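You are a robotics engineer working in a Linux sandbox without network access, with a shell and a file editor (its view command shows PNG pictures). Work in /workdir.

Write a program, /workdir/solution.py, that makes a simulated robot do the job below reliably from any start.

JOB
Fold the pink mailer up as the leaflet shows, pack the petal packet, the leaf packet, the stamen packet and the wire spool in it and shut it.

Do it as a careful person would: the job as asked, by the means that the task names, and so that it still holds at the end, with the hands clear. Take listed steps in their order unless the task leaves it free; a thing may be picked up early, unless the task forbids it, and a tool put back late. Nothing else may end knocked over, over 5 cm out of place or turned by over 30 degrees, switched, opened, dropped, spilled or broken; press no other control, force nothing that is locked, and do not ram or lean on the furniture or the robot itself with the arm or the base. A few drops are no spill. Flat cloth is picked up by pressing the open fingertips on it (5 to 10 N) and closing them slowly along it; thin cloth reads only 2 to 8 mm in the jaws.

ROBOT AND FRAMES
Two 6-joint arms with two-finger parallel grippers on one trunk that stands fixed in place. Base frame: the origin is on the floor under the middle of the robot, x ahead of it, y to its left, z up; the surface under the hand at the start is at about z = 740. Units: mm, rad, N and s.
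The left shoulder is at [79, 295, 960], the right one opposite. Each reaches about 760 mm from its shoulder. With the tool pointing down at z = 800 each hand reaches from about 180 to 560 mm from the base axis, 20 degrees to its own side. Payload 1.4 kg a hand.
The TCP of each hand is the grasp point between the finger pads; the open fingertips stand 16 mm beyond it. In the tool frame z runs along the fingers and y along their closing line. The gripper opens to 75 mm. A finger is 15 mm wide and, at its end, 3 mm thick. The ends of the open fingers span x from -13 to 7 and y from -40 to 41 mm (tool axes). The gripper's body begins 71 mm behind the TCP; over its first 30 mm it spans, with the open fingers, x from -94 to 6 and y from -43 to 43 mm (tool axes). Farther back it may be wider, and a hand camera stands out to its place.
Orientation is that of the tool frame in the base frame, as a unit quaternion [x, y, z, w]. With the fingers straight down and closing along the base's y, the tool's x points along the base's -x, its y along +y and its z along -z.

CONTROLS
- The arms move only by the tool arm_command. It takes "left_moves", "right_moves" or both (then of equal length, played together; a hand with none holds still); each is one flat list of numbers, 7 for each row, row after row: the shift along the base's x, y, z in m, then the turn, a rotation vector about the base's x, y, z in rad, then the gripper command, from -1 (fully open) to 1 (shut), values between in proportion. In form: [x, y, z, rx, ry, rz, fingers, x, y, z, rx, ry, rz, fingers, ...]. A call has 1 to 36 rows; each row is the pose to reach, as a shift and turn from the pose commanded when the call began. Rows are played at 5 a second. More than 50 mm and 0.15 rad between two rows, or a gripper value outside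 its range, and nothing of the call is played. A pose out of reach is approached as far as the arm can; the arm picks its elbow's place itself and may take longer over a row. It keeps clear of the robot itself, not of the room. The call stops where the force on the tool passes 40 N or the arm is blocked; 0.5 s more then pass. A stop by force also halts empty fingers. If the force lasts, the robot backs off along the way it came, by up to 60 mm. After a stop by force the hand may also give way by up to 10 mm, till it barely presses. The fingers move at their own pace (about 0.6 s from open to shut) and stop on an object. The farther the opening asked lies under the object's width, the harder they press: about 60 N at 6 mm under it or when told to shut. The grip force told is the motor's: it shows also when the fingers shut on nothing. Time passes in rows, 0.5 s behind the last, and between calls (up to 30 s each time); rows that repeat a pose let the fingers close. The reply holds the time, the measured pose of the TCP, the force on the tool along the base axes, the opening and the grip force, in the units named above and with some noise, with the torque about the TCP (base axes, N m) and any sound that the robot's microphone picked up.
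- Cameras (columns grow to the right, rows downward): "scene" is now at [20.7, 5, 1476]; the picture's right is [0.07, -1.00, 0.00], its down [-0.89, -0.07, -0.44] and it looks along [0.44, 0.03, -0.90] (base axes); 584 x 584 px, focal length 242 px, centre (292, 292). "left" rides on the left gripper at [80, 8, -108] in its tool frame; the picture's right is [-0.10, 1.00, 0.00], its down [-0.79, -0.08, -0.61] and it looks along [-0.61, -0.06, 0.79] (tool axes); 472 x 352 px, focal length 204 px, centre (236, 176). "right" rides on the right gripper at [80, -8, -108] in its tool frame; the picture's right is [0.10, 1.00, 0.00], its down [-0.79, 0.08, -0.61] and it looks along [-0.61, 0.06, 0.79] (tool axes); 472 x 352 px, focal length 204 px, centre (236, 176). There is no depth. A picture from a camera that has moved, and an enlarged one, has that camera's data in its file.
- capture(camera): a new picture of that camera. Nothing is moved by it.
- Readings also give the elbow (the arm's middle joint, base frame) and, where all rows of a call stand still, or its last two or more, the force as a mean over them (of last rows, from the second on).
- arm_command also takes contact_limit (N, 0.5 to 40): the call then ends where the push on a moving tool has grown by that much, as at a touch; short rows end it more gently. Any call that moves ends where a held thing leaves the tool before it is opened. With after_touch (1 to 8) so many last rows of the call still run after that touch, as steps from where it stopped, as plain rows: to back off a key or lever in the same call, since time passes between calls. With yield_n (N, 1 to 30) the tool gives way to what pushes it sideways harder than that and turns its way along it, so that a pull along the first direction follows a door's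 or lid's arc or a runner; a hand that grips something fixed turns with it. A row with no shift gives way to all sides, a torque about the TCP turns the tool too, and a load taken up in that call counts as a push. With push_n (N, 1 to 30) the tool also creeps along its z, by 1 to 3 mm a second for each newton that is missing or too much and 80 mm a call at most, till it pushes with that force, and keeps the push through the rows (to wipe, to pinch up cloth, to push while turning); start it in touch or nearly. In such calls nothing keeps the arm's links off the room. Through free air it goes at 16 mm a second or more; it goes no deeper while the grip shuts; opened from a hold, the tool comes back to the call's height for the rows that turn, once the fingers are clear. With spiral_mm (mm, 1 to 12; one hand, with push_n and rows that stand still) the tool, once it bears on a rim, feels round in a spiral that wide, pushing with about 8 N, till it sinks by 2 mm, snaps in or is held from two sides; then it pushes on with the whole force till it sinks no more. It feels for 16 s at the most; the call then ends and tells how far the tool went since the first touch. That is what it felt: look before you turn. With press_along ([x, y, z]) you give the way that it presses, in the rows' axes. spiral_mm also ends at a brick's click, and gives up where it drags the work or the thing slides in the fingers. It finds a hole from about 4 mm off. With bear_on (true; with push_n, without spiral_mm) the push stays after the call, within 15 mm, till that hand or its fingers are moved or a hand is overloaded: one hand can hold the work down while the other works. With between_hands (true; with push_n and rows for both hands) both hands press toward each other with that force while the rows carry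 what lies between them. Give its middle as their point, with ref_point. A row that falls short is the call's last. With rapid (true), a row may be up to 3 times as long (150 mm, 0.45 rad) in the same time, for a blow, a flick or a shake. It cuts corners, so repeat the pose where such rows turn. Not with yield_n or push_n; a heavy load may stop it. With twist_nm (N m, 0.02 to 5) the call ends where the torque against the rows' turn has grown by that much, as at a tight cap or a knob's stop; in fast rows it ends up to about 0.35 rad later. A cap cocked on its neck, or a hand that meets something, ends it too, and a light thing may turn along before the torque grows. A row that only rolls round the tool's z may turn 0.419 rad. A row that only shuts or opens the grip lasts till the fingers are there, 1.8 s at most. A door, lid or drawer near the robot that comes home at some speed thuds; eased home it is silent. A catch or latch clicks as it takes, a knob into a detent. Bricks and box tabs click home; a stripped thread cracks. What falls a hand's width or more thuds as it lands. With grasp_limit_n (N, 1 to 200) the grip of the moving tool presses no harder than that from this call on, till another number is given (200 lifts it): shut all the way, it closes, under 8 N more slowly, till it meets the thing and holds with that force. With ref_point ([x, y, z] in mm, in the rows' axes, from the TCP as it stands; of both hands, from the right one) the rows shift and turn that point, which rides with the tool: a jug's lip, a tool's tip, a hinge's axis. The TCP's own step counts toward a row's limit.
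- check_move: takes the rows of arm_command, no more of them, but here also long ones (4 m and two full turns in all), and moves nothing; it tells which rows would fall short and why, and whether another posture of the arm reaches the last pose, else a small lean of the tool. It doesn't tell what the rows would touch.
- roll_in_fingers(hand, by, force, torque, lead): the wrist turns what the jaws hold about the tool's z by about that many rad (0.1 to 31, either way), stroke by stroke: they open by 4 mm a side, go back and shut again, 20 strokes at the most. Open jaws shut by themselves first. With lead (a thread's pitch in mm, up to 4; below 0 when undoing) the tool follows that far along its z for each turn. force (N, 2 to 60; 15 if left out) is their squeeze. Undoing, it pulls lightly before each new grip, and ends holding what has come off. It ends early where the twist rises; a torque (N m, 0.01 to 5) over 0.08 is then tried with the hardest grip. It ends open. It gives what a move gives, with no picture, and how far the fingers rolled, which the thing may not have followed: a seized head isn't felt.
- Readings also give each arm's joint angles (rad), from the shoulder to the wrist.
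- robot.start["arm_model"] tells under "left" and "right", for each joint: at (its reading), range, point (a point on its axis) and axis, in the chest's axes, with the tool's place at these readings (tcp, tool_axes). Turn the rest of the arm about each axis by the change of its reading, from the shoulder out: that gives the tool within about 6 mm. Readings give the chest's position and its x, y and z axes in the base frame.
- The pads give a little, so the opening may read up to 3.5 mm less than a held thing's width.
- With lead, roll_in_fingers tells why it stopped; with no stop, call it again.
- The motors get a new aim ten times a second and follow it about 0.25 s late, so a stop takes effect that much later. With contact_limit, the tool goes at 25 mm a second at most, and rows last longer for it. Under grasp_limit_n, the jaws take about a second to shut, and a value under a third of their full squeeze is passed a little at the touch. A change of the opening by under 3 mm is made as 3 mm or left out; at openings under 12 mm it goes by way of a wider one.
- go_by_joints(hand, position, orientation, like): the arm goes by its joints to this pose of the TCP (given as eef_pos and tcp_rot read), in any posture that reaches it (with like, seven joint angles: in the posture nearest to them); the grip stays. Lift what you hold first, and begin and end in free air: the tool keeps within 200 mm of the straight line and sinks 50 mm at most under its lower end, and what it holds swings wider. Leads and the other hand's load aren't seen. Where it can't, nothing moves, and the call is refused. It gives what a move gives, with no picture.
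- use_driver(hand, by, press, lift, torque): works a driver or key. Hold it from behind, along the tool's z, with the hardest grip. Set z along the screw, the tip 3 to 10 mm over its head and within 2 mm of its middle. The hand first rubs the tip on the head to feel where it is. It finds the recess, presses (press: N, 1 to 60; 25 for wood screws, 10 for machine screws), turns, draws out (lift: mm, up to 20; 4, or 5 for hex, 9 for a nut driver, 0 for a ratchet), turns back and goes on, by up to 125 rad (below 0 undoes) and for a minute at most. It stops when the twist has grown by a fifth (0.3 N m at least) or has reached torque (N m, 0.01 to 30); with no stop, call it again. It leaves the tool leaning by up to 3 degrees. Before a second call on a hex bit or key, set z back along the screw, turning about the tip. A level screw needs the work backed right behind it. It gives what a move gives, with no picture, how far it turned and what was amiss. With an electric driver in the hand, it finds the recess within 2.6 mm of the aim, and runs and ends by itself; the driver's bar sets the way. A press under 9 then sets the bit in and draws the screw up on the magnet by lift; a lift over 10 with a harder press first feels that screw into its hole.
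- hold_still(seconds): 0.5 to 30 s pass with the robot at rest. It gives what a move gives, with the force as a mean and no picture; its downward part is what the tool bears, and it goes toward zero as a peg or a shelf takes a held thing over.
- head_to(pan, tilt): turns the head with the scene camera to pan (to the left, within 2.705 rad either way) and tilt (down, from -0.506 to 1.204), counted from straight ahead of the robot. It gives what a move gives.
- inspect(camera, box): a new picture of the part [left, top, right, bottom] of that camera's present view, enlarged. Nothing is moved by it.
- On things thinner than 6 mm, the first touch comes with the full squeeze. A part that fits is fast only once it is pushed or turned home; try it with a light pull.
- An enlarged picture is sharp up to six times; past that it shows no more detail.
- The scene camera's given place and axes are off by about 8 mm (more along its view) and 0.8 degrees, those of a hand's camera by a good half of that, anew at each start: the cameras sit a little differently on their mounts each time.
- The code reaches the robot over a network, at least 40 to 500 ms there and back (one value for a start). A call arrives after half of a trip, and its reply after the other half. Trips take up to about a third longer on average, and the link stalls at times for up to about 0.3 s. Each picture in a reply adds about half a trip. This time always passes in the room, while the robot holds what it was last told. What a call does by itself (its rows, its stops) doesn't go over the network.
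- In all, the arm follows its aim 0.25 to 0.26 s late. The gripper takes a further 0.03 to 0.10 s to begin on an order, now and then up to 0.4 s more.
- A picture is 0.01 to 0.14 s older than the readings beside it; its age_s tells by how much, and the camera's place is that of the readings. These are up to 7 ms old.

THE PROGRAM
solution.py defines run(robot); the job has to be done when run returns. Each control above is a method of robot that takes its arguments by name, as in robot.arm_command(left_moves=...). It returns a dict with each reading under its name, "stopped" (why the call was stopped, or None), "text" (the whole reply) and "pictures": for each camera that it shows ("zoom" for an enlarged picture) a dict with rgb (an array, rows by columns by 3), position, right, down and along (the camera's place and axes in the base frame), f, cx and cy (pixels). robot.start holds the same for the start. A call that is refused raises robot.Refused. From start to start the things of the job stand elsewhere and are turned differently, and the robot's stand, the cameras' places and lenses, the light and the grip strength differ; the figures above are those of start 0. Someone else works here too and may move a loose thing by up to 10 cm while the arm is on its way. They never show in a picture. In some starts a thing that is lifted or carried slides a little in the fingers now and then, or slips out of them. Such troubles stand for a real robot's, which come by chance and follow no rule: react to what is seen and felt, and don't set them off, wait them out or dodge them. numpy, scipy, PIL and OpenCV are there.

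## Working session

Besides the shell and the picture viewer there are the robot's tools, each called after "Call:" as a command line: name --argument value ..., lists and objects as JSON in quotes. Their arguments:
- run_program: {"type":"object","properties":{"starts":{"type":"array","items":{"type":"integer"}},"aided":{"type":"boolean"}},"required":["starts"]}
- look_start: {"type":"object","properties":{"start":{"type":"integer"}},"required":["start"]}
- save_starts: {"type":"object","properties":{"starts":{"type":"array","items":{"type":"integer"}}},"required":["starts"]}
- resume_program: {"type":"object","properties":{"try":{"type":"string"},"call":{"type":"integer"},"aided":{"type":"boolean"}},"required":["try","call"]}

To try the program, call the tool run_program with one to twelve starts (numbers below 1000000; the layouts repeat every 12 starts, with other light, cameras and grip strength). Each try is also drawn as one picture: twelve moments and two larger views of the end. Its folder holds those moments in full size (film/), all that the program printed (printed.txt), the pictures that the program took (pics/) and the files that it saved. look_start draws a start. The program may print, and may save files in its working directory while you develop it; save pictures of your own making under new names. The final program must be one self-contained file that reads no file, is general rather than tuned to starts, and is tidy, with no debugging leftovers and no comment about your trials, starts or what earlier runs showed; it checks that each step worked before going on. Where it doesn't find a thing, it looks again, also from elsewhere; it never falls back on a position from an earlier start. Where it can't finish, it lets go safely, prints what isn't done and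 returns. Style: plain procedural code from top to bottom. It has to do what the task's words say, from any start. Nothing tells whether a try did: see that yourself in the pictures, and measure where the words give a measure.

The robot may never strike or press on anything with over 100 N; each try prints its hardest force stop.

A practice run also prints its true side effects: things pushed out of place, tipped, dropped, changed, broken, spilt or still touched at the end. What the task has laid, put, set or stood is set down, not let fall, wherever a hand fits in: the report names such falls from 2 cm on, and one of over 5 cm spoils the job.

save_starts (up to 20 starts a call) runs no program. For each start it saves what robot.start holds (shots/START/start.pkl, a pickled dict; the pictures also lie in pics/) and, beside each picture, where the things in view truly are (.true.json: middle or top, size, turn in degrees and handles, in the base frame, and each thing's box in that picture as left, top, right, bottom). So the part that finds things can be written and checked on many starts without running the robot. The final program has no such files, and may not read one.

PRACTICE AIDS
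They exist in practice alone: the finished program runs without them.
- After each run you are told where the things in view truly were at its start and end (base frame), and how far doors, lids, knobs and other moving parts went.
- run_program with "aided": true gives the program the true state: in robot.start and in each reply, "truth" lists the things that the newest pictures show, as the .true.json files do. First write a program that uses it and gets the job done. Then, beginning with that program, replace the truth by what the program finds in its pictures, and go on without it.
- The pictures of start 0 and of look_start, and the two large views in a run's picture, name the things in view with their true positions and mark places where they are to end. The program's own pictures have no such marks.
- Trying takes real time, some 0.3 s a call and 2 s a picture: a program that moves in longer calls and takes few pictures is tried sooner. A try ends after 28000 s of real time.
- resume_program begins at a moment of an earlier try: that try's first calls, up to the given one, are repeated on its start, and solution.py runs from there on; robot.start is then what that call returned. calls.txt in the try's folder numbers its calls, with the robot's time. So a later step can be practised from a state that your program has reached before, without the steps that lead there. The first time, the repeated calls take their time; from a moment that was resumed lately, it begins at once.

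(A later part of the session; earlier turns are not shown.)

```bash
cd /workdir; sed -n '/STEP fold_side right/,$p' runs/066_start38/log.txt | head -70 | cut -c1-200
```

```text
STEP fold_side right
  #273 take_panel:2 l(-38,-58,27) e(0,0,1) g59.7 f4 | 
  #274 take_panel:3 l(-36,-57,27) e(2,2,2) g2.3 f3 | F=84 x=409
  #275 carry:2 l(-35,-53,33) e(1,5,2) g2.3 f4 | y=-3 tilt=3
  #276 carry:4 l(-34,-55,29) e(2,2,4) g2.3 f11 | F=87 y=2 tilt=0
  #277 fold_side:23 r(213,-20,50) e(1,-3,-3) g53.1 f3 l(-35,-58,30) e(3,1,4) g2.0 f17 | 
  #278 fold_side:27 r(75,-12,62) e(1,3,2) g53.1 f4 | RO=86 RS=91 RI=13 Rfe=89
  #279 fold_side:28 r(86,-8,26) e(-4,0,3) g26.4 f6 | RO=89 RS=98 RI=63
  #280 pinch_side:3 r(93,-8,26) e(-2,0,-1) g8.6 f6 ff39 | RS=70 RI=110 b=1
  #281 pinch_side:7 r(94,-9,26) e(-1,-1,-1) g13.5 f3 ff0 | 
  #282 pinch_side:8 r(94,-9,26) e(-1,-1,-1) g8.6 f2 ff28 | 
  #283 pinch_side:11 r(91,-5,30) e(-4,3,3) g8.6 f9 ff28 | 
  #284 pinch_side:11 r(91,-4,31) e(-4,4,4) g8.6 f13 ff28 | 
  #285 pinch_side:11 r(90,-3,32) e(-5,5,5) g8.6 f17 ff28 | 
  #286 pinch_side:12 r(93,-9,26) e(-2,-1,-1) g17.8 f3 ff0 | RI=103
  NOTE 287 ['stopped in row 6 (left hand): the force on the tool passed its limit at 40 N (the readings are from after the stop); the commanded pose is now the measured one']
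  #287 pinch_side:3 r(93,-6,26) e(-2,2,-1) g8.6 f1 ff36 | RS=69 RI=111
SETBACK stopped in row 6 (left hand): the force on the tool passed its limit at 40 N (the readings are from after the stop); the commanded pose is now the measured one
  #290 let_go:9 l(-37,-58,29) e(0,1,1) g27.1 f1 | 
  #291 let_go:10 l(-79,-62,99) e(-1,-0,-1) g27.1 f4 | 
  #292 let_go:9 r(93,-7,26) e(-0,-1,-0) g33.7 f1 | RI=92 y=-2
  #293 let_go:10 r(94,-38,102) e(-1,1,-1) g33.7 f3 | LS=2 LO=4 RO=87 RS=63 RI=81 F=86 x=369 y=-18 b=-3 tilt=27
  #296 let_go:12 l(-77,-61,152) e(1,0,0) g27.1 f3 | Lfe=85 x=366 tilt=30
  #298 let_go:12 r(96,-39,152) e(2,-1,-1) g33.7 f3 | K=82 RO=57 RS=50 RI=64 Rfe=86 F=83 x=333 y=5 b=-1 tilt=79
LOOK #303 t=706 F=64 K=-34 lid=12 Lfe=90 Lbe=5 LW=-34 RO=72 RS=-20 RI=105 Rfe=86 Rbe=-24 RW=98 x=404 y=-1 b=-2 u0.037 | ERR LW-34 Lbe-81 lid+12 K-116 RW+107 Lfe+5 RO+20 Rbe-111 RS-70 RI+41 F-19 x+64 y
STEP fold_ears right Rbe,Rfe
  #304 take_panel:2 l(-31,-53,32) e(7,13,9) g60.1 f2 | LS=-2 K=75 LO=-1 LI=-2 x=346 y=-131 b=-9 tilt=70
  #305 take_panel:3 l(-30,-48,35) e(8,18,11) g2.6 f3 | LS=-4 LO=-4 x=328 y=-133 tilt=63
  #306 carry:2 l(-28,-35,40) e(2,22,10) g2.6 f4 | x=347 tilt=82
  #307 carry:4 l(-20,-41,42) e(10,17,16) g2.6 f15 | LS=0 LO=-0 x=326 y=-126 b=-16
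  #308 fold_ears:5 l(-29,-57,42) e(10,17,17) g2.6 f19 | 
  #309 fold_ear:13 r(110,72,5) e(15,32,66) g0.0 f39 | K=83 LO=8 RW=-7 x=347 y=-124 b=-6
  #310 fold_ear:17 r(114,107,39) e(16,12,21) g0.0 f29 | Lbe=90 LS=-74 LO=90 LI=2 RW=-1 Lfe=90 RO=89 x=323 y=-48 b=3 tilt=90
  #311 fold_ear:17 r(161,101,12) e(92,11,0) g0.0 f32 | Lbe=98 LS=-77 RO=91 x=318 y=-44 b=1
  #312 wait | Lbe=103 Lfe=93
  #313 fold_ear:19 r(162,80,42) e(0,-0,-1) g0.0 f5 | Lbe=90 LO=88 RW=-4 Lfe=89 RO=54 x=314 b=-1
  #314 carry:2 l(-43,-54,42) e(-13,3,11) g3.0 f12 | LS=-74 LO=85 RO=78 x=311 y=-68 b=-3
  #315 carry:4 l(-43,-40,44) e(-13,17,19) g3.0 f28 | LS=-78 LO=78 LI=-0 RO=87 x=307 y=-75 b=-0
  #316 fold_ears:5 l(-30,-58,41) e(-12,17,15) g3.0 f30 | 
  #317 fold_ear:13 r(127,-92,28) e(1,-2,-2) g0.0 f1 | K=92 LO=55 x=272 y=-71 b=-20
  #318 fold_ear:17 r(67,-42,28) e(-1,-11,-4) g0.0 f5 | F=80
  #319 wait | 
  #320 fold_ear:19 r(164,-36,61) e(0,-0,-2) g0.0 f3 | 
  #321 fold_ears:7 l(-65,-76,95) e(1,0,-0) g56.4 f3 | LS=-46 K=88 LO=48 x=274 y=-106 b=-16 tilt=87
LOOK #323 t=784 F=55 K=-38 lid=8 Lfe=24 Lbe=-2 LW=18 RO=72 RS=-20 RI=105 Rfe=88 Rbe=88 RW=98 x=333 y=-135 b=-27 u0.038 | ERR LW+16 Lbe-90 lid+8 LS+46 K-125 LO-48 RW+102 Lfe-64 RO+20 RS-71 RI+42 F-25 x
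STEP fold_ears left Lbe,Lfe
  NOTE 324 ["right hand out of reach, approached as far as the arm can: row 10 (row 10: the arm would meet the robot's body; short by 18.0 mm and 0.105 rad)"]
  #324 take_panel:2 r(127,-36,115) e(89,32,93) g60.1 f3 | 
SETBACK a move fell short
  #327 let_go:9 r(127,-36,115) e(1,-0,-0) g74.9 f1 | 
  NOTE 328 ["right hand out of reach, approached as far as the arm can: row 1 (row 1: the arm would meet the robot's body; short by 10.0 mm and 0.017 rad)"]
  #328 let_go:10 r(128,-39,122) e(-16,29,-69) g74.9 f3 | 
  #330 let_go:12 l(-457,-237,189) e(0,0,0) g56.4 f2 | 
  #332 let_go:12 r(125,-37,179) e(-4,2,8) g74.9 f3 | 
LOOK #335 t=801 F=58 K=-36 lid=6 Lfe=42 Lbe=2 LW=-44 RO=72 RS=-12 RI=106 Rfe=92 Rbe=-16 RW=100 x=340 y=-128 b=-17 u0.015 | ERR LW-45 Lbe-86 lid+6 LS+46 K-124 LO-48 RW+104 Lfe-46 RO+20 Rbe-104 RS-63 RI
STEP fold_ears right Rbe,Rfe
  #336 take_panel:2 l(-40,-69,21) e(-2,-1,-1) g60.4 f3 | K=91 LO=43 x=299 y=-127 b=-19 tilt=90
  #337 take_panel:3 l(-36,-65,24) e(2,2,1) g0.0 f3 | 
SETBACK the front wall is not between the jaws
  #340 let_go:9 l(-36,-65,24) e(-1,0,0) g25.1 f1 | 
  #341 let_go:10 l(-74,-91,89) e(1,1,0) g25.1 f4 | 
  #344 let_go:12 l(-74,-92,140) e(1,0,1) g25.1 f3 | 
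  #346 let_go:12 r(241,68,196) e(-1,-0,0) g74.9 f1 | 
LOOK #349 t=829 F=58 K=-35 lid=7 Lfe=40 Lbe=6 LW=-44 RO=71 RS=-8 RI=107 Rfe=92 Rbe=-14 RW=100 x=360 y=-150 b=-20 u0.017 | ERR LW-45 Lbe-80 lid+7 LS+46 K-126 LO-43 RW+104 Lfe-48 RO+18 Rbe-102 RS-59 RI+
STEP fold_ears right Rbe,Rfe
  #350 take_panel:2 l(-39,-69,23) e(-1,-1,0) g60.1 f3 | LO=41 x=319 y=-146 b=-21
  #351 take_panel:3 l(-37,-66,24) e(1,2,2) g0.0 f4 | 
SETBACK the front wall is not between the jaws
  #354 let_go:9 l(-36,-65,25) e(-0,-0,1) g25.1 f1 | 
  #355 let_go:10 l(-75,-92,90) e(1,1,-0) g25.1 f4 | 
```

```bash
cd /workdir; sed -n '/STEP raise_back/,/STEP fold_ears right/p' runs/066_start41/log.txt | grep -vE 'take_panel|carry|bring' | cut -c1-220 | head -90
```

```text
STEP raise_back
  #189 raise_back:10 l(-13,-57,133) e(-1,-1,-3) g2.3 f3 | F=71 y=38 tilt=19
  #190 raise_back:12 l(-14,-59,132) e(-1,-2,-3) g2.3 f4 | x=383 y=53 b=-43
  #191 raise_back:14 r(143,167,40) e(-1,2,-0) g74.8 f3 | 
  #192 raise_back:15 r(62,162,42) e(-0,2,-1) g74.8 f4 | F=73 x=387 y=56 b=-41
  #193 raise_back:16 l(-17,-56,26) e(-4,1,1) g2.3 f3 | F=96 RW=4 x=391 y=52 tilt=6
  #194 raise_back:19 l(-17,-52,7) e(-2,4,3) g55.9 f23 | F=82 K=8 lid=2 RW=12 tilt=0
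  #195 raise_back:21 r(60,26,107) e(-0,13,4) g75.0 f7 | K=96 lid=-4 RW=17
  #196 wait | 
  #197 raise_back:23 r(146,87,109) e(1,0,1) g74.8 f4 | K=49 RW=6
  #198 raise_back:24 l(-17,-56,86) e(-2,-1,-2) g56.1 f2 | 
LOOK #200 t=368 F=82 K=52 lid=-1 LW=-2 RW=8 x=391 y=51 b=-42 u0.001 | ERR  
STEP fold_back
  NOTE 201 ['stopped in row 28 (left hand): the arm was blocked (hand on something outside); the commanded pose is now the measured one']
  #201 fold_back:10 r(7,123,58) e(2,-1,-5) g0.0 f1 l(-199,5,-49) e(-1,15,-51) g52.0 f5 STRETCH0.3 | lid=1
SETBACK stopped in row 28 (left hand): the arm was blocked (hand on something outside); the commanded pose is now the measured one
  #204 let_go:9 l(-227,45,4) e(-28,40,53) g74.8 f11 STRETCH0.3 | 
  #205 let_go:10 l(-202,-4,41) e(-0,-0,6) g75.0 f3 STRETCH0.4 | K=46 x=370 y=44 b=-35
  #206 let_go:9 r(7,124,58) e(0,1,-0) g25.1 f3 | K=48
  #207 let_go:10 r(54,170,98) e(-1,-0,3) g25.1 f7 | 
  #210 let_go:12 l(-202,-4,95) e(0,-0,3) g75.0 f4 STRETCH0.4 | 
  NOTE 211 ['stopped in row 11 (left hand): the arm was blocked; the commanded pose is now the measured one']
  #212 let_go:12 r(54,171,146) e(-0,-0,-1) g25.1 f2 | K=50 y=42 tilt=4
LOOK #215 t=397 F=82 K=50 lid=2 LW=-3 RW=4 x=353 y=44 b=-44 u0.001 | ERR  
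LOOK #222 t=416 F=82 K=48 lid=3 LW=-3 RW=3 x=385 y=48 b=-43 u0.001 | ERR  
STEP fold_back
  NOTE 223 ['stopped in row 22 (left hand): the force on the tool passed its limit at 40 N (the readings are from after the stop); the commanded pose is now the measured one']
  #223 fold_back:10 r(17,179,58) e(12,51,-1) g0.0 f3 l(-182,-27,-65) e(16,-17,-67) g51.8 f4 STRETCH0.3 | 
SETBACK stopped in row 22 (left hand): the force on the tool passed its limit at 40 N (the readings are from after the stop); the commanded pose is now the measured one
  #226 let_go:9 l(-210,19,-31) e(-28,47,34) g74.5 f8 STRETCH0.3 | x=381 y=45
  #227 let_go:10 l(-194,-14,16) e(-6,12,-3) g74.8 f2 STRETCH0.3 | K=45 x=356 y=39 b=-35
  #228 let_go:9 r(19,179,59) e(-0,-1,0) g25.1 f2 | 
  #229 let_go:10 r(64,228,99) e(-2,1,3) g25.1 f2 | 
  #232 let_go:12 l(-194,-16,70) e(0,-2,2) g74.8 f3 STRETCH0.4 | 
  NOTE 233 ['stopped in row 11 (left hand): the arm was blocked; the commanded pose is now the measured one']
  #234 let_go:12 r(60,232,145) e(-4,3,-4) g25.1 f4 STRETCH0.6 | 
LOOK #237 t=444 F=82 K=47 lid=2 LW=-4 RW=-20 x=357 y=38 b=-35 u0.000 | ERR LW-4 RW-26 
LOOK #244 t=463 F=82 K=47 lid=1 LW=-4 RW=-1 x=390 y=48 b=-42 u0.002 | ERR LW-4 RW-7 
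STEP fold_back
  NOTE 245 ['stopped in row 27 (left hand): the arm was blocked (hand on something outside); the commanded pose is now the measured one']
  #245 fold_back:10 r(7,127,53) e(2,-3,-5) g0.0 f1 l(-192,-11,-54) e(6,-1,-56) g51.5 f3 STRETCH0.3 | 
SETBACK stopped in row 27 (left hand): the arm was blocked (hand on something outside); the commanded pose is now the measured one
  #248 let_go:9 l(-231,54,6) e(-39,65,60) g74.5 f11 STRETCH0.4 | x=385 y=46
  #249 let_go:10 l(-198,-13,27) e(-2,2,-4) g75.0 f2 STRETCH0.3 | x=358 y=39 b=-34
  #250 let_go:9 r(7,127,53) e(-0,0,0) g25.1 f1 | 
  #251 let_go:10 r(54,175,91) e(0,1,2) g25.1 f7 | 
  #254 let_go:12 l(-197,-15,78) e(2,-6,-4) g75.0 f4 STRETCH0.4 | 
  NOTE 255 ['stopped in row 11 (left hand): the arm was blocked; the commanded pose is now the measured one']
  #256 let_go:12 r(55,175,138) e(-0,-0,-4) g25.1 f2 | K=50 tilt=2
LOOK #259 t=492 F=82 K=51 lid=2 LW=-4 RW=2 x=348 y=37 b=-40 u0.001 | ERR LW-5 RW-4 
LOOK #266 t=512 F=82 K=50 LW=-3 RW=2 x=386 y=49 b=-42 u0.001 | ERR  
STEP fold_back
  NOTE 267 ['stopped in row 28 (left hand): the arm was blocked (hand on something outside); the commanded pose is now the measured one']
  #267 fold_back:10 r(7,123,58) e(2,-2,-5) g0.0 f1 l(-190,-17,-56) e(8,-7,-58) g51.8 f7 STRETCH0.3 | x=391 b=-44
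SETBACK stopped in row 28 (left hand): the arm was blocked (hand on something outside); the commanded pose is now the measured one
  #270 let_go:9 l(-229,47,30) e(-39,63,85) g74.3 f18 STRETCH0.3 | x=388
  #271 let_go:10 l(-190,-27,25) e(4,-8,-4) g74.5 f4 STRETCH0.3 | K=46 x=366 y=44 b=-38
  #272 let_go:9 r(6,124,58) e(-0,0,0) g25.1 f1 | K=47
  #273 let_go:10 r(53,171,96) e(-0,0,1) g25.1 f7 | 
  #276 let_go:12 l(-194,-23,89) e(-2,4,12) g74.5 f9 STRETCH0.5 | x=360 b=-35
  NOTE 277 ['stopped in row 10 (left hand): the arm was blocked; the commanded pose is now the measured one']
  #278 let_go:12 r(54,171,143) e(-0,-0,-3) g25.1 f2 | x=344 y=51 b=-24
LOOK #281 t=542 F=72 K=49 LW=-5 RW=7 x=345 y=51 b=-24 u0.000 | ERR LW-5 
LOOK #288 t=562 F=82 K=49 lid=-3 LW=-2 RW=7 x=391 y=50 b=-42 u0.000 | ERR  
STEP fold_back
  NOTE 289 ['stopped in row 27 (left hand): the arm was blocked (hand on something outside); the commanded pose is now the measured one']
  #289 fold_back:10 r(6,125,55) e(1,-2,-5) g0.0 f0 l(-189,-16,-69) e(9,-6,-71) g52.2 f4 STRETCH0.3 | 
SETBACK stopped in row 27 (left hand): the arm was blocked (hand on something outside); the commanded pose is now the measured one
  #292 let_go:9 l(-227,40,-6) e(-38,56,63) g74.5 f14 STRETCH0.3 | 
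  #293 let_go:10 l(-198,-15,24) e(-3,5,8) g75.0 f2 STRETCH0.3 | K=44 x=359 y=40 b=-32
  #294 let_go:9 r(6,125,55) e(-0,0,0) g25.1 f1 | 
  #295 let_go:10 r(53,172,93) e(-0,-0,1) g25.1 f8 | 
  #298 let_go:12 l(-197,-18,76) e(-2,4,7) g75.0 f7 STRETCH0.4 | 
  NOTE 299 ['stopped in row 10 (left hand): the arm was blocked; the commanded pose is now the measured one']
  #300 let_go:12 r(51,174,140) e(-2,-0,-3) g25.1 f3 | K=50 tilt=2
LOOK #303 t=591 F=82 K=50 lid=3 LW=-3 RW=3 x=346 y=39 b=-41 u0.001 | ERR  
LOOK #310 t=611 F=82 K=50 LW=-3 RW=4 x=385 y=46 b=-42 u0.001 | ERR  
STEP fold_back
  #311 fold_back:10 r(6,124,58) e(1,-2,-4) g0.0 f6 l(-194,-4,-39) e(4,6,-41) g52.2 f8 STRETCH0.3 | 
  #312 fold_back:15 r(7,-12,67) e(2,-3,0) g0.0 f4 | K=135 lid=4
  #313 wait | Rbe=-1
  #314 fold_back:17 r(5,84,51) e(0,-1,1) g0.0 f3 | K=72 lid=1
  #315 fold_back:18 r(4,8,39) e(-1,2,14) g0.0 f13 | Lbe=-8 K=142 Rbe=-8
  #316 wait | Lbe=-24 K=147 Rbe=-24
  #317 fold_back:20 r(3,4,35) e(-2,-2,10) g0.0 f12 | Lbe=-26 Rbe=-26
  #318 wait | Lbe=-33 K=150 Rbe=-33
  #319 fold_back:22 r(65,126,82) e(-0,-0,-3) g0.0 f2 | Lbe=-16 K=89 Rbe=-16
  #320 fold_back:23 l(-217,-1,90) e(-9,9,8) g52.2 f2 STRETCH0.3 | K=85 x=365 y=46 b=-37
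  NOTE 321 ['stopped in row 13 (left hand): the arm was blocked; the commanded pose is now the measured one']
  #326 let_go:12 l(-200,-273,192) e(3,-2,-4) g52.2 f3 | 
```

```bash
cd /workdir; ls runs/066_start41 runs/066_start41/film | head -40; sed -n '199,206p' runs/066_start41/calls.txt | cut -c1-600; for s in 36 37 38 39 40 41 43 44 45 46 47; do grep -h 'fold_back:10' runs/066_start$s/log.txt | head -1 | cut -c1-150; done;  for s in 24 26 27 28 29 30 31 32 33 34 35; do grep -h 'fold_back:10' runs/062_start$s/log.txt | head -1 | cut -c1-150; done; grep -h STRETCH runs/066_start*/log.txt | awk '{print $2}' | sort | uniq -c | sort -rn
```

```text
runs/066_start41:
calls.txt
film
film.png
log.txt
pics
printed.txt
rec.pkl
solution.py

runs/066_start41/film:
00_0s.png
01_40s.png
02_96s.png
03_141s.png
04_220s.png
05_311s.png
06_502s.png
07_694s.png
08_862s.png
09_1012s.png
10_1266s.png
11_1448s.png
199 367.9 s arm_command
200 368.0 s inspect
201 375.8 s arm_command
202 376.6 s go_by_joints
203 377.4 s go_by_joints
204 378.9 s arm_command
205 381.1 s arm_command
206 382.5 s arm_command
  #207 fold_back:10 r(6,125,58) e(1,-1,-5) g0.0 f7 l(-196,-6,5) e(2,4,3) g52.2 f26 | lid=1
  #171 fold_back:10 r(7,128,54) e(2,-0,-5) g0.0 f7 STRETCH0.7 l(-196,-6,5) e(2,4,3) g52.0 f24 | lid=1
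  #194 fold_back:10 r(7,127,55) e(2,-2,-4) g0.0 f3 l(-195,-6,0) e(3,4,-2) g52.1 f24 | lid=1
  #227 fold_back:10 r(8,123,59) e(3,-1,-5) g0.0 f7 l(-195,-5,1) e(3,5,-1) g52.4 f23 | lid=1
  #211 fold_back:10 r(7,128,56) e(2,-0,-4) g0.0 f7 l(-197,-6,3) e(1,4,1) g51.9 f23 | lid=1
  #201 fold_back:10 r(7,123,58) e(2,-1,-5) g0.0 f1 l(-199,5,-49) e(-1,15,-51) g52.0 f5 STRETCH0.3 | lid=1
  #187 fold_back:10 r(7,124,60) e(2,-0,-4) g0.0 f7 l(-198,-7,4) e(0,3,2) g52.4 f24 | lid=1
  #155 fold_back:10 r(7,125,55) e(2,-2,-5) g0.0 f6 l(-197,-6,3) e(1,4,1) g52.1 f23 | lid=1
  #181 fold_back:10 r(8,124,57) e(3,-2,-5) g0.0 f3 l(-198,-8,6) e(0,2,4) g51.8 f25 | lid=1
  #220 fold_back:10 r(8,127,56) e(3,0,-5) g0.0 f7 l(-198,-7,4) e(0,3,2) g52.1 f24 | lid=1
  #175 fold_back:10 r(7,126,54) e(2,-1,-6) g0.0 f6 l(-197,-8,4) e(1,2,2) g52.1 f25 | lid=1
  #199 fold_back:10 r(8,122,60) e(3,-1,-5) g0.0 f7 l(-194,-7,6) e(4,3,4) g51.8 f24 STRETCH0.7 | lid=1
  #207 fold_back:10 r(7,126,56) e(2,-1,-5) g0.0 f6 l(-196,-6,2) e(2,4,0) g51.5 f23 | lid=1
  #237 fold_back:10 r(7,125,57) e(2,-2,-4) g0.0 f6 l(-193,-9,1) e(5,1,-1) g51.8 f24 | lid=1
  #183 fold_back:10 r(9,126,57) e(4,-0,-5) g0.0 f7 l(-196,-6,3) e(2,4,1) g52.0 f24 | lid=1
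  #230 fold_back:10 r(6,123,59) e(1,-2,-4) g0.0 f7 l(-213,33,12) e(-15,43,10) g51.1 f25 STRETCH0.4 | lid=1
  #199 fold_back:10 r(6,122,60) e(1,-2,-4) g0.0 f7 l(-197,-7,4) e(1,3,2) g51.5 f24 | lid=1
  #199 fold_back:10 r(7,122,61) e(2,-0,-5) g0.0 f7 l(-198,-6,4) e(-0,4,2) g51.8 f23 | lid=1
  #143 fold_back:10 r(7,127,56) e(2,-1,-4) g0.0 f7 STRETCH0.7 l(-196,-7,5) e(2,3,3) g52.2 f24 | lid=1
  #177 fold_back:10 r(7,124,57) e(2,-1,-5) g0.0 f7 l(-197,-9,5) e(1,1,3) g51.7 f25 STRETCH0.6 | lid=1
  #213 fold_back:10 r(7,127,55) e(2,-1,-5) g0.0 f6 l(-197,-7,5) e(1,3,3) g51.8 f23 | lid=1
  #187 fold_back:10 r(8,126,55) e(3,-2,-5) g0.0 f7 l(-198,-6,5) e(0,4,3) g51.9 f25 STRETCH0.7 | lid=1
     13 let_go:12
      7 fold_back:10
      6 let_go:9
      6 let_go:10
      6 fold_back:23
      3 take_thing:7
      3 take_thing:15
      2 take_thing:19
      2 take_thing:16
      2 set_down:5
      2 fold_wings:21
      1 slide_blank:6
      1 set_down:2
      1 fold_tuck:9
      1 fold_tuck:8
      1 fold_tuck:11
```

View /workdir/runs/066_start41/film.png

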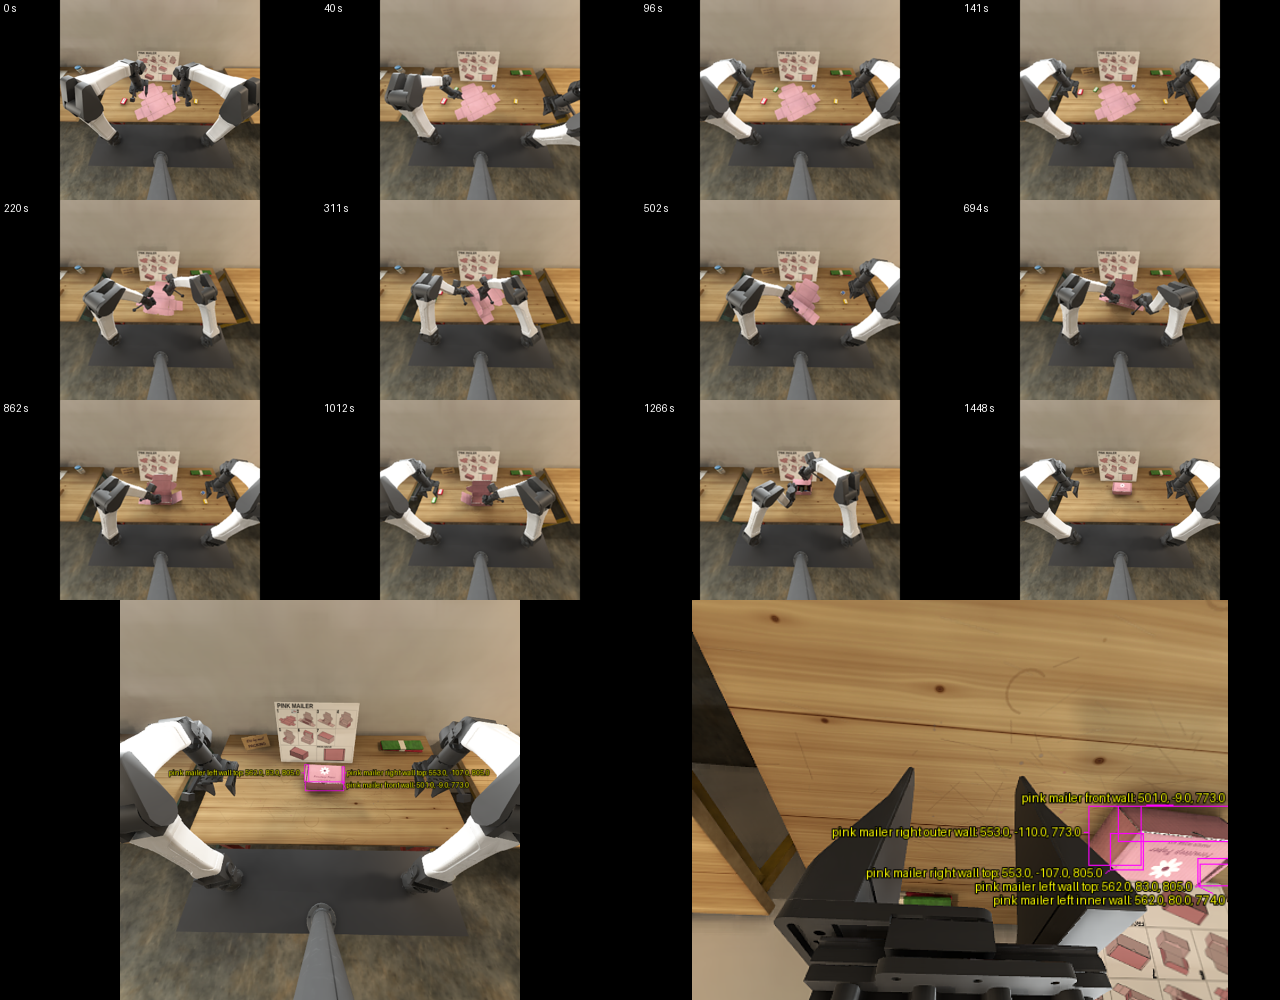

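```bash
cd /workdir; for f in runs/04[6-9]_*/log.txt runs/05*/log.txt runs/06*/log.txt; do grep -A1 'NOTE.*passed its limit' $f | paste - - 2>/dev/null | sed "s|^|$(echo $f | cut -d/ -f2) |" | sed "s/the force on the tool passed its limit//; s/(the readings are.*one'\]//" | cut -c1-190; done | grep -v '^.* --' ; echo; sed -n '/STEP fold_side left/,/STEP press_side/p' runs/066_start36/log.txt | cut -c1-170;  sed -n '/STEP fold_side left/,/STEP press_side/p' runs/066_start43/log.txt | cut -c1-170
```

```text
049_start19   NOTE 153 ['stopped in row 2 (right hand):  at 40 N 	  #153 get_under_front:12 r(82,-89,-0) e(2,-7,-11) g60 f2 | 
062_start29   NOTE 174 ['stopped in row 9 (right hand):  at 40 N 	  #174 get_under_front:10 r(82,-88,-1) e(2,-3,-3) g63.6 f4 | 
066_start36   NOTE 345 ['stopped in row 1 (right hand):  at 40 N 	  #345 pinch_side:8 l(-93,-6,26) e(2,2,-1) g8.9 f0 ff21 | LS=73 LI=107
066_start38   NOTE 287 ['stopped in row 6 (left hand):  at 40 N 	  #287 pinch_side:3 r(93,-6,26) e(-2,2,-1) g8.6 f1 ff36 | RS=69 RI=111
066_start40   NOTE 162 ['stopped in row 9 (right hand):  at 40 N 	  #162 get_under_front:10 r(81,-86,-3) e(1,-1,-4) g63.9 f4 | 
066_start41   NOTE 223 ['stopped in row 22 (left hand):  at 40 N 	  #223 fold_back:10 r(17,179,58) e(12,51,-1) g0.0 f3 l(-182,-27,-65) e(16,-17,-67) g51.8 f4 STRETCH0.3 | 
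066_start43   NOTE 320 ['stopped in row 6 (right hand):  at 40 N 	  #320 pinch_side:3 l(-92,-9,24) e(3,-1,-3) g8.7 f1 ff40 | LS=73 y=2

STEP fold_side left
  #336 take_panel:2 r(39,-57,26) e(1,-1,1) g59.9 f4 | 
  #337 take_panel:3 r(37,-56,26) e(-1,0,0) g2.3 f5 | 
  #338 carry:2 r(39,-63,28) e(2,-5,-3) g2.3 f5 | x=403 y=-1
  #339 carry:4 r(35,-58,28) e(-2,-0,3) g2.3 f13 | x=407
  #340 fold_side:23 l(-213,-12,50) e(1,-3,-3) g52.0 f3 r(36,-57,29) e(-2,0,3) g2.2 f18 | 
  #341 fold_side:27 l(-77,-6,59) e(-1,4,-1) g52.0 f4 | Lfe=89 LO=86 LS=95 LI=12
  #342 fold_side:28 l(-86,-6,25) e(4,2,2) g26.2 f7 | LO=90 LS=99 LI=61
  #343 pinch_side:3 l(-94,-7,26) e(1,1,-1) g8.6 f5 ff37 | LS=70 LI=110
  #344 pinch_side:7 l(-93,-7,26) e(2,1,-1) g13.6 f0 ff0 | 
  NOTE 345 ['stopped in row 1 (right hand): the force on the tool passed its limit at 40 N (the readings are from after the stop); the commanded pose is now the measured 
  #345 pinch_side:8 l(-93,-6,26) e(2,2,-1) g8.9 f0 ff21 | LS=73 LI=107
SETBACK stopped in row 1 (right hand): the force on the tool passed its limit at 40 N (the readings are from after the stop); the commanded pose is now the measured one
  #348 let_go:9 l(-93,-7,27) e(1,-0,0) g33.8 f1 | LS=75 LI=104
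  #349 let_go:10 l(-93,-38,103) e(1,2,0) g33.8 f3 | 
  #350 let_go:9 r(38,-59,26) e(-1,-1,-0) g27.1 f2 | 
  #351 let_go:10 r(79,-59,99) e(1,1,0) g27.1 f3 | 
  #354 let_go:12 l(-92,-35,155) e(-0,2,0) g33.8 f2 | 
  #356 let_go:12 r(81,-57,149) e(1,1,-1) g27.1 f3 | 
LOOK #359 t=891 F=90 K=90 lid=-1 LO=91 LS=74 LI=104 Lfe=90 Lbe=92 LW=-2 RO=90 RS=81 RI=99 Rfe=90 Rbe=90 RW=-14 x=407 y=1 u0.000 | ERR  
STEP press_side left
STEP fold_side left
  #306 take_panel:2 r(38,-57,25) e(-0,-1,-0) g60.3 f3 | 
  #307 take_panel:3 r(36,-55,26) e(-2,2,1) g2.3 f4 | x=413
  #308 carry:2 r(39,-62,27) e(3,-5,-3) g2.3 f3 | x=405 y=-2
  #309 carry:4 r(34,-59,28) e(-2,-2,3) g2.3 f15 | y=0
  #310 fold_side:23 l(-211,-11,50) e(-1,-4,-3) g51.5 f3 r(36,-57,29) e(-2,-1,3) g2.3 f18 | 
  #311 fold_side:27 l(-75,-6,61) e(-2,1,1) g51.5 f4 | Lfe=89 LO=86 LS=93 LI=11 Lbe=89
  #312 fold_side:28 l(-85,-6,27) e(4,2,4) g26.0 f6 | LO=89 LS=98 LI=63
  #313 pinch_side:3 l(-92,-5,29) e(3,3,2) g8.5 f6 ff41 | LS=69 LI=111
  #314 pinch_side:7 l(-90,-6,29) e(5,2,2) g13.8 f3 ff0 | LI=103
  #315 pinch_side:8 l(-91,-6,29) e(4,2,2) g10.8 f1 ff6 | LI=107
  #316 pinch_side:11 l(-87,-4,31) e(8,4,4) g10.6 f8 ff6 | 
  #317 pinch_side:11 l(-85,-4,29) e(10,4,2) g10.8 f11 ff7 | 
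  #318 pinch_side:11 l(-85,-7,23) e(10,1,-4) g11.0 f12 ff8 | 
  #319 pinch_side:12 l(-92,-9,29) e(3,-1,2) g17.5 f2 ff0 | 
  NOTE 320 ['stopped in row 6 (right hand): the force on the tool passed its limit at 40 N (the readings are from after the stop); the commanded pose is now the measured 
  #320 pinch_side:3 l(-92,-9,24) e(3,-1,-3) g8.7 f1 ff40 | LS=73 y=2
SETBACK stopped in row 6 (right hand): the force on the tool passed its limit at 40 N (the readings are from after the stop); the commanded pose is now the measured one
  #323 let_go:9 l(-92,-9,24) e(0,-0,-0) g33.8 f1 | LI=105
  #324 let_go:10 l(-95,-40,102) e(-1,1,0) g33.8 f4 | 
  #325 let_go:9 r(37,-59,26) e(-0,0,1) g27.1 f1 | 
  #326 let_go:10 r(78,-60,98) e(0,0,0) g27.1 f3 | 
  #329 let_go:12 l(-94,-39,152) e(-1,1,-1) g33.8 f2 | 
  #331 let_go:12 r(78,-60,148) e(-1,0,-1) g27.1 f3 | 
LOOK #334 t=802 F=90 K=90 lid=-2 LO=91 LS=72 LI=105 Lfe=88 Lbe=86 LW=-2 RO=90 RS=81 RI=99 Rfe=90 Rbe=90 RW=-14 x=406 y=1 u0.000 | ERR  
STEP press_side left
```

```bash
cd /workdir; sed -n '/STEP park/,$p' runs/066_start42/log.txt | cut -c1-230 | sed -n '18,52p'; grep -h "take_thing:16" runs/06[26]_start*/log.txt | awk '{print $4,$5}' | tr '\n' ' '
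```

```text
  #87 set_down:5 r(352,165,91) e(1,-1,-5) g59.1 f3 | 
LOOK #89 t=137 x=470 y=-53 b=-20 u0.000 | ERR  
  things pe(365,199,80) le(600,258,127) st(397,-438,0) wi(505,-439,4) | true pe(365,202,9,80) le(603,262,8,-51) st(394,-442,8,1) wi(503,-442,8,63)
STEP park leaf packet
  #97 take_thing:7 l(-338,21,49) e(-1,5,3) g63.7 f2 STRETCH0.4 | 
  hand sees le (596,261,128) | true le(603,262,8,-51)
  #99 take_thing:15 l(-341,8,3) e(-3,-2,-3) g63.7 f1 STRETCH0.5 | 
  #100 take_thing:16 l(-341,9,3) e(-2,-2,-3) g16.3 f7 STRETCH0.7 | 
SETBACK the leaf packet could not be gripped
  #103 let_go:9 l(-342,8,2) e(-0,0,0) g41.4 f6 STRETCH0.7 | 
  #104 let_go:10 l(-349,-6,81) e(1,1,-4) g41.4 f4 STRETCH0.6 | 
  #107 let_go:12 l(-350,-2,157) e(-0,4,24) g41.4 f2 STRETCH0.3 | 
  #109 let_go:12 r(355,-20,190) e(0,-1,-0) g59.1 f1 | 
LOOK #112 t=165 x=470 y=-53 b=-20 u0.000 | ERR  le(603,260,18,-50) tilt90 
  things pe(364,198,78) le(608,260,124) st(397,-438,0) wi(505,-439,5) | true pe(365,202,9,80) le(603,260,18,-50) tilt90 st(394,-442,8,1) wi(503,-442,8,63)
STEP park leaf packet
  #121 take_thing:7 l(-339,24,48) e(2,1,2) g64.4 f7 | 
  hand sees le None | true le(603,260,18,-50) tilt90
SETBACK the leaf packet could not be gripped
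  #125 let_go:9 l(-340,24,49) e(-1,0,2) g75.0 f1 | 
  #126 let_go:10 l(-359,-5,117) e(0,-1,-6) g75.0 f3 | 
  #129 let_go:12 l(-358,-4,172) e(1,1,3) g75.0 f8 STRETCH0.6 | 
  #131 let_go:12 r(354,-20,189) e(0,-0,0) g59.1 f2 | 
LOOK #134 t=187 x=470 y=-53 b=-20 u0.000 | ERR  le(603,260,18,-50) tilt90 
  things pe(365,198,80) le(608,260,124) st(397,-438,0) wi(505,-439,5) | true pe(365,202,9,80) le(603,260,18,-50) tilt90 st(394,-442,8,1) wi(503,-442,8,63)
STEP park leaf packet
  #142 take_thing:7 l(-341,21,45) e(1,-2,-1) g63.0 f7 | 
  hand sees le None | true le(603,260,18,-50) tilt90
SETBACK the leaf packet could not be gripped
  #146 let_go:9 l(-339,21,46) e(0,1,1) g75.0 f3 | 
  #147 let_go:10 l(-359,-7,116) e(1,-0,-5) g75.0 f2 | 
  #150 let_go:12 l(-359,-6,171) e(0,1,3) g75.0 f9 STRETCH0.7 | 
  #152 let_go:12 r(354,-20,191) e(1,-0,0) g59.1 f1 | 
LOOK #155 t=208 x=470 y=-53 b=-20 u0.000 | ERR  le(603,260,18,-50) tilt90 
  things pe(364,198,78) le(607,260,124) st(397,-438,0) wi(505,-439,32) | true pe(365,202,9,80) le(603,260,18,-50) tilt90 st(394,-442,8,1) wi(503,-442,8,63)
e(-1,-2,-1) g45.4 e(-1,-3,-3) g29.1 e(0,-1,-1) g39.2 e(0,-2,-1) g35.0 e(-1,-1,-2) g44.8 e(1,-1,-1) g35.3 e(-1,-4,-2) g29.1 e(0,-0,0) g38.9 e(2,2,-3) g29.5 e(2,-0,-1) g34.9 e(1,1,-1) g45.4 e(-1,-1,-1) g44.6 e(0,-2,-2) g35.3 e(0,-2,-2) g29.2 e(-1,-3,-4) g38.9 e(2,3,-2) g45.2 e(1,1,-0) g35.0 e(0,1,-1) g39.0 e(1,1,-5) g29.3 e(2,-3,-3) g44.9 e(0,-2,-1) g34.8 e(0,-1,-0) g29.3 e(-2,-2,-1) g39.1 e(1,1,4) g29.3 e(-0,-3,-3) g45.4 e(1,-2,-1) g35.1 e(2,-3,-2) g44.8 e(1,-2,-2) g35.3 e(-1,-1,-1) g29.2 e(1,-1,-1) g39.1 e(-0,-0,-0) g45.2 e(-2,-2,-2) g29.2 e(1,-1,-0) g35.1 e(-3,-1,0) g39.0 e(1,-2,-2) g45.2 e(1,-2,-3) g35.1 e(-0,-2,-2) g29.2 e(0,0,1) g38.6 e(-0,-2,-2) g29.5 e(1,-2,-2) g39.0 e(0,1,2) g34.8 e(0,-2,-3) g45.2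 e(1,-1,-1) g44.8 e(2,-3,-3) g35.2 e(-1,-3,-2) g29.2 e(0,-1,-0) g39.0 e(1,-3,-1) g39.1 e(1,-1,-1) g29.1 e(0,-2,-4) g35.0 e(2,0,0) g45.3 e(0,-1,-0) g45.3 e(2,-3,-2) g35.0 e(-2,-1,0) g29.1 e(-0,-2,-1) g39.1 e(2,-2,-3) g45.0 e(-0,-2,0) g35.0 e(1,-1,-2) g45.0 e(1,-1,-2) g35.3 e(2,-1,-1) g29.3 e(-1,-5,-3) g39.1 e(-1,-3,-2) g39.0 e(1,-3,-3) g29.6 e(2,-2,-3) g39.1 e(1,-1,-0) g44.9 e(0,-3,-3) g35.4 e(1,-3,-2) g44.5 e(0,-1,-0) g35.0 e(2,0,0) g29.2 e(2,1,1) g39.1 e(2,-1,-2) g35.3 e(-1,-1,-2) g44.9 e(-1,-2,-1) g29.3 e(0,-4,-3) g38.9 e(2,-2,-2) g45.1 e(0,-2,-1) g35.5 e(1,-1,-1) g29.3 e(-0,-2,1) g38.9 e(1,-2,-3) g29.3 e(3,-2,-3) g39.6 e(1,0,-1) g35.4 e(3,-2,-3) g44.9 e(0,-1,-1) g45.1 e(2,-3,-3) g35.2 e(-1,-3,-2) g29.7 e(-1,-1,-1) g39.2 e(-0,-2,-2) g44.8 e(-1,-3,-2) g29.4 e(1,-1,-1) g39.4 e(1,-1,-2) g35.0 e(1,-1,-2) g45.0 e(2,-2,-1) g35.4 e(-0,-2,-3) g29.6 e(1,-1,0) g39.0 e(3,-1,-3) g35.4 e(3,-1,-1) g38.8 e(1,0,-1) g45.2 e(1,-1,-1) g45.2 e(1,-2,-2) g35.2 e(1,-0,-2) g29.2 e(-0,1,-0) g39.0 e(3,2,-3) g35.0 e(1,1,-2) g45.2 e(1,3,-2) g45.2 e(3,0,-1) g34.9 e(-0,0,-2) g39.1 e(1,4,-4) g29.3 e(2,-2,0) g44.6 e(-0,-1,-0) g34.9 e(3,0,-1) g29.3 e(1,-1,-1) g39.1 e(0,2,4) g29.2 e(0,-3,-2) g44.9 e(2,-1,-1) g35.0 e(3,-4,-2) g44.9 e(2,-2,-1) g35.2 e(-1,-1,1) g29.1 e(-1,-1,-2) g38.9 e(-2,-3,-3) g45.1 e(-2,-2,-2) g29.2 e(-0,-1,-1) g35.4 e(-2,-1,-1) g39.1 e(-1,-2,-1) g45.3 e(1,-2,-3) g35.2 e(-1,-3,-2) g29.2 e(0,-1,-1) g39.1 e(0,-0,-0) g29.2 e(1,-1,-1) g39.1 e(-2,-2,-3) g16.3 e(2,-3,-2) g39.1 e(1,-2,-1) g29.4 e(-1,1,2) g35.2 e(0,-1,-0) g44.9 e(1,-0,0) g44.9 e(2,-2,-1) g35.0 e(-1,-2,-1) g29.2 e(-1,-2,-1) g39.1 e(3,-2,-3) g45.1 e(1,-2,1) g35.0 e(1,-1,-1) g44.8 e(0,-2,-1) g35.3 e(0,-3,-1) g29.4 e(-0,-5,-2) g39.2 e(-0,-2,-3) g38.8 e(1,-3,-3) g29.4 e(1,-3,-2) g39.0 e(0,-2,-1) g45.4 e(1,-3,-4) g35.2 e(3,-4,-3) g44.8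 e(2,-2,-0) g35.2 e(0,-1,-0) g29.4 e(1,-0,-0) g39.0 e(0,-3,-3) g35.2 e(-1,-1,-2) g44.9 e(-0,-1,-2) g29.5 e(-1,-4,-3) g39.4 e(3,-2,-2) g44.9 e(3,-0,1) g35.2 e(1,-1,-0) g29.3 e(1,1,1) g39.2 e(0,-1,-1) g29.5 e(3,-1,-3) g39.4 e(1,-2,-0) g35.3 e(4,-2,-3) g45.1 e(0,-2,-0) g45.4 e(1,-2,-3) g35.0 e(-0,-3,-2) g29.5 e(0,-2,-1) g39.2 
```

```bash
cd /workdir; sed -n '/STEP tuck_in/,$p' runs/066_start41/log.txt | cut -c1-150 | sed 's/LO=90.*RI=99//'; sed -n '/STEP tuck_in/,$p' runs/066_start39/log.txt | cut -c1-150| sed 's/LO=90.*RI=99//'; for s in 36 37 38 39 40 41 43 44 45 46 47; do grep LOOK runs/066_start$s/log.txt | tail -1 | sed 's/LO=90.*RI=99//; s/pein.*//' | cut -c1-150; done
```

```text
STEP tuck_in
  #550 pin_walls:3 l(-112,4,75) e(-2,5,11) g16.8 f4 | 
  #551 pin_walls:5 l(-92,-0,65) e(-2,1,5) g14.0 f15 | y=-7
  #552 tuck_in:15 r(-16,-39,157) e(4,-2,-5) g50.4 f2 | 
  #553 tuck_in:16 r(-17,-18,125) e(3,2,-2) g50.6 f7 | tuck=117
  #554 tuck_in:17 r(-17,-36,85) e(3,1,-0) g34.5 f6 | LS=83 lid=68 tuck=110
  #555 tuck_in:20 r(-16,-50,80) e(-1,3,-1) g60.3 f7 | tuck=103
  #556 tuck_in:21 r(-16,-54,68) e(-1,3,3) g60.3 f5 | lid=77 tuck=100
  #557 tuck_in:24 l(-136,-1,79) e(-1,-0,-6) g12.9 f3 | 
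  #558 press_home:1 r(-16,-59,48) e(-1,0,-1) g60.5 f9 | LI=96 lid=91 tuck=88
  #559 wait | 
  #560 press_home:3 r(15,-79,131) e(-0,-0,-3) g60.0 f6 | 
  #563 side_view:3 l(-212,-66,204) e(0,-2,-1) g74.5 f7 | 
LOOK #565 t=1350 F=90 K=90 lid=86 tuck=90  Rfe=90 Rbe=90 RW=88 x=536 y=-8 b=-2 u0.000 | ERR lid
STEP press_lid
  #566 press_lid:3 r(-14,-59,58) e(1,-1,0) g60.0 f3 | 
  #567 press_home:1 r(-15,-62,48) e(0,-3,-1) g60.3 f9 | 
  #568 wait | 
  #569 press_home:3 r(15,-79,131) e(0,-0,-3) g60.0 f4 | 
  #572 side_view:3 l(-211,-69,204) e(1,-3,-1) g74.5 f6 | 
LOOK #574 t=1383 F=90 K=90 lid=86 tuck=98  Rfe=90 Rbe=90 RW=88 x=536 y=-8 b=-3 u0.000 | ERR lid
STEP press_lid
  #575 press_lid:3 r(-13,-59,59) e(2,-0,1) g60.0 f3 | 
  #576 press_home:1 r(-15,-62,48) e(0,-3,-1) g60.3 f12 | 
  #577 wait | 
  #578 press_home:3 r(15,-79,131) e(0,-0,-3) g60.0 f4 | 
  #581 side_view:3 l(-211,-69,204) e(0,-2,-1) g74.5 f6 | 
LOOK #583 t=1415 F=90 K=90 lid=86 tuck=99  Rfe=90 Rbe=90 RW=88 x=536 y=-8 b=-3 u0.000 | ERR lid
STEP press_lid
  #584 press_lid:3 r(-13,-59,60) e(2,-1,1) g60.0 f3 | 
  #585 press_home:1 r(-14,-62,48) e(1,-3,-1) g60.3 f10 | 
  #586 wait | 
  #587 press_home:3 r(16,-80,129) e(1,-1,-5) g60.0 f4 | 
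  #590 side_view:3 l(-211,-69,205) e(1,-3,0) g74.5 f5 | 
LOOK #592 t=1448 F=90 K=90 lid=90 tuck=96  Rfe=90 Rbe=90 RW=88 x=536 y=-8 b=-3 u0.000 | ERR tuc
END t=1448  lid=92 Rbe=90 RW=89 tuck=88 RS=80 x=537 y=-8 b=-3 pein(-57,8,12,-7) lein
STEP tuck_in
  #486 pin_walls:3 l(-111,-2,67) e(-1,-1,2) g16.6 f2 | 
  #487 pin_walls:5 l(-90,1,61) e(-0,2,0) g13.7 f15 | y=-3
  #488 tuck_in:15 r(-18,-50,150) e(2,-3,-3) g50.4 f3 | 
  #489 tuck_in:16 r(-16,-20,122) e(4,0,-5) g50.6 f7 | lid=45 tuck=116
  NOTE 490 ['stopped in row 12 (right hand): the held thing left the tool; the commanded pose is now the measured one']
  #490 tuck_in:17 r(-16,-40,79) e(4,-2,-6) g32.0 f3 | lid=73 tuck=109
SETBACK stopped in row 12 (right hand): the held thing left the tool; the commanded pose is now the measured one
  #493 let_go:9 l(-93,-0,55) e(-1,1,1) g37.6 f1 | tuck=102 x=548
  #494 let_go:10 l(-151,-19,99) e(-0,-1,-4) g37.6 f6 | 
  #495 let_go:9 r(-18,-34,87) e(-2,5,8) g57.2 f1 | 
  #496 let_go:10 r(0,-89,139) e(-1,1,-1) g57.2 f4 | 
  #499 let_go:12 l(-152,-19,149) e(0,-0,-1) g37.6 f3 | 
  #501 let_go:12 r(2,-89,187) e(1,1,-1) g57.2 f3 | 
  #505 side_view:3 l(-217,-57,206) e(1,-2,1) g74.5 f2 | 
LOOK #507 t=1184 F=90 K=90 lid=71 tuck=101  Rfe=90 Rbe=90 RW=88 x=546 y=-4 b=4 u0.000 | ERR x-2
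STEP press_lid
  #508 press_lid:3 r(-11,-55,83) e(4,-1,2) g60.1 f2 | 
  #509 press_home:1 r(-13,-58,50) e(2,1,1) g60.7 f10 | lid=91 tuck=88
  #510 wait | 
  #511 press_home:3 r(13,-78,131) e(-2,1,-3) g60.1 f4 | 
  #514 side_view:3 l(-219,-54,204) e(-0,-1,-1) g74.5 f2 | 
LOOK #516 t=1214 F=90 K=90 lid=92 tuck=85  Rfe=90 Rbe=90 RW=88 x=546 y=-4 b=3 u0.000 | ERR x-2 
END t=1214 RO=90 RS=80 Rfe=90 RI=99 Rbe=90 LW=88 Lbe=90 F=89 K=91 lid=92 tuck=88 Lfe=90 LO=90 LS=81 RW=89 LI=99 x=549 y=-4 b=3 pein(-55,4,12,-4) lein(
LOOK #478 t=1228 F=90 K=90 lid=92 tuck=86  Rfe=90 Rbe=90 RW=88 x=533 y=-6 b=2 u0.000 | ERR x-3 
LOOK #451 t=1172 F=90 K=90 lid=92 tuck=84  Rfe=90 Rbe=90 RW=88 x=535 y=-5 b=6 u0.000 | ERR tuck-4 
LOOK #405 t=941 F=52 K=-28 lid=2 Lfe=36 Lbe=4 LW=-44 RO=70 RS=-1 RI=114 Rfe=94 Rbe=-2 RW=102 x=429 y=-232 b=-27 u0.019 | ERR LW-45 Lbe-82 LS+45 K-119 
LOOK #516 t=1214 F=90 K=90 lid=92 tuck=85  Rfe=90 Rbe=90 RW=88 x=546 y=-4 b=3 u0.000 | ERR x-2 
LOOK #485 t=1185 F=90 K=90 lid=90 tuck=84  Rfe=90 Rbe=90 RW=88 x=537 y=1 b=5 u0.000 | ERR tuck-4 
LOOK #592 t=1448 F=90 K=90 lid=90 tuck=96  Rfe=90 Rbe=90 RW=88 x=536 y=-8 b=-3 u0.000 | ERR tuck+8 
LOOK #450 t=1116 F=90 K=90 lid=92 tuck=84  Rfe=90 Rbe=90 RW=90 x=536 b=4 u0.000 | ERR tuck-4 
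LOOK #474 t=1169 F=90 K=90 lid=92 tuck=85  Rfe=90 Rbe=90 RW=88 x=534 y=-6 b=1 u0.000 | ERR x-2 
LOOK #442 t=1142 F=90 K=90 lid=92 tuck=85  Rfe=90 Rbe=90 RW=90 x=534 y=-6 b=1 u0.000 | ERR LI+4 y-2 
LOOK #527 t=1296 F=90 K=90 lid=92 tuck=85  Rfe=90 Rbe=90 RW=88 x=536 y=-2 b=2 u0.000 | ERR  
LOOK #436 t=1106 F=90 K=90 lid=92 tuck=84  Rfe=90 Rbe=90 RW=89 x=533 y=-8 b=2 u0.000 | ERR tuck-4 y-3 
```

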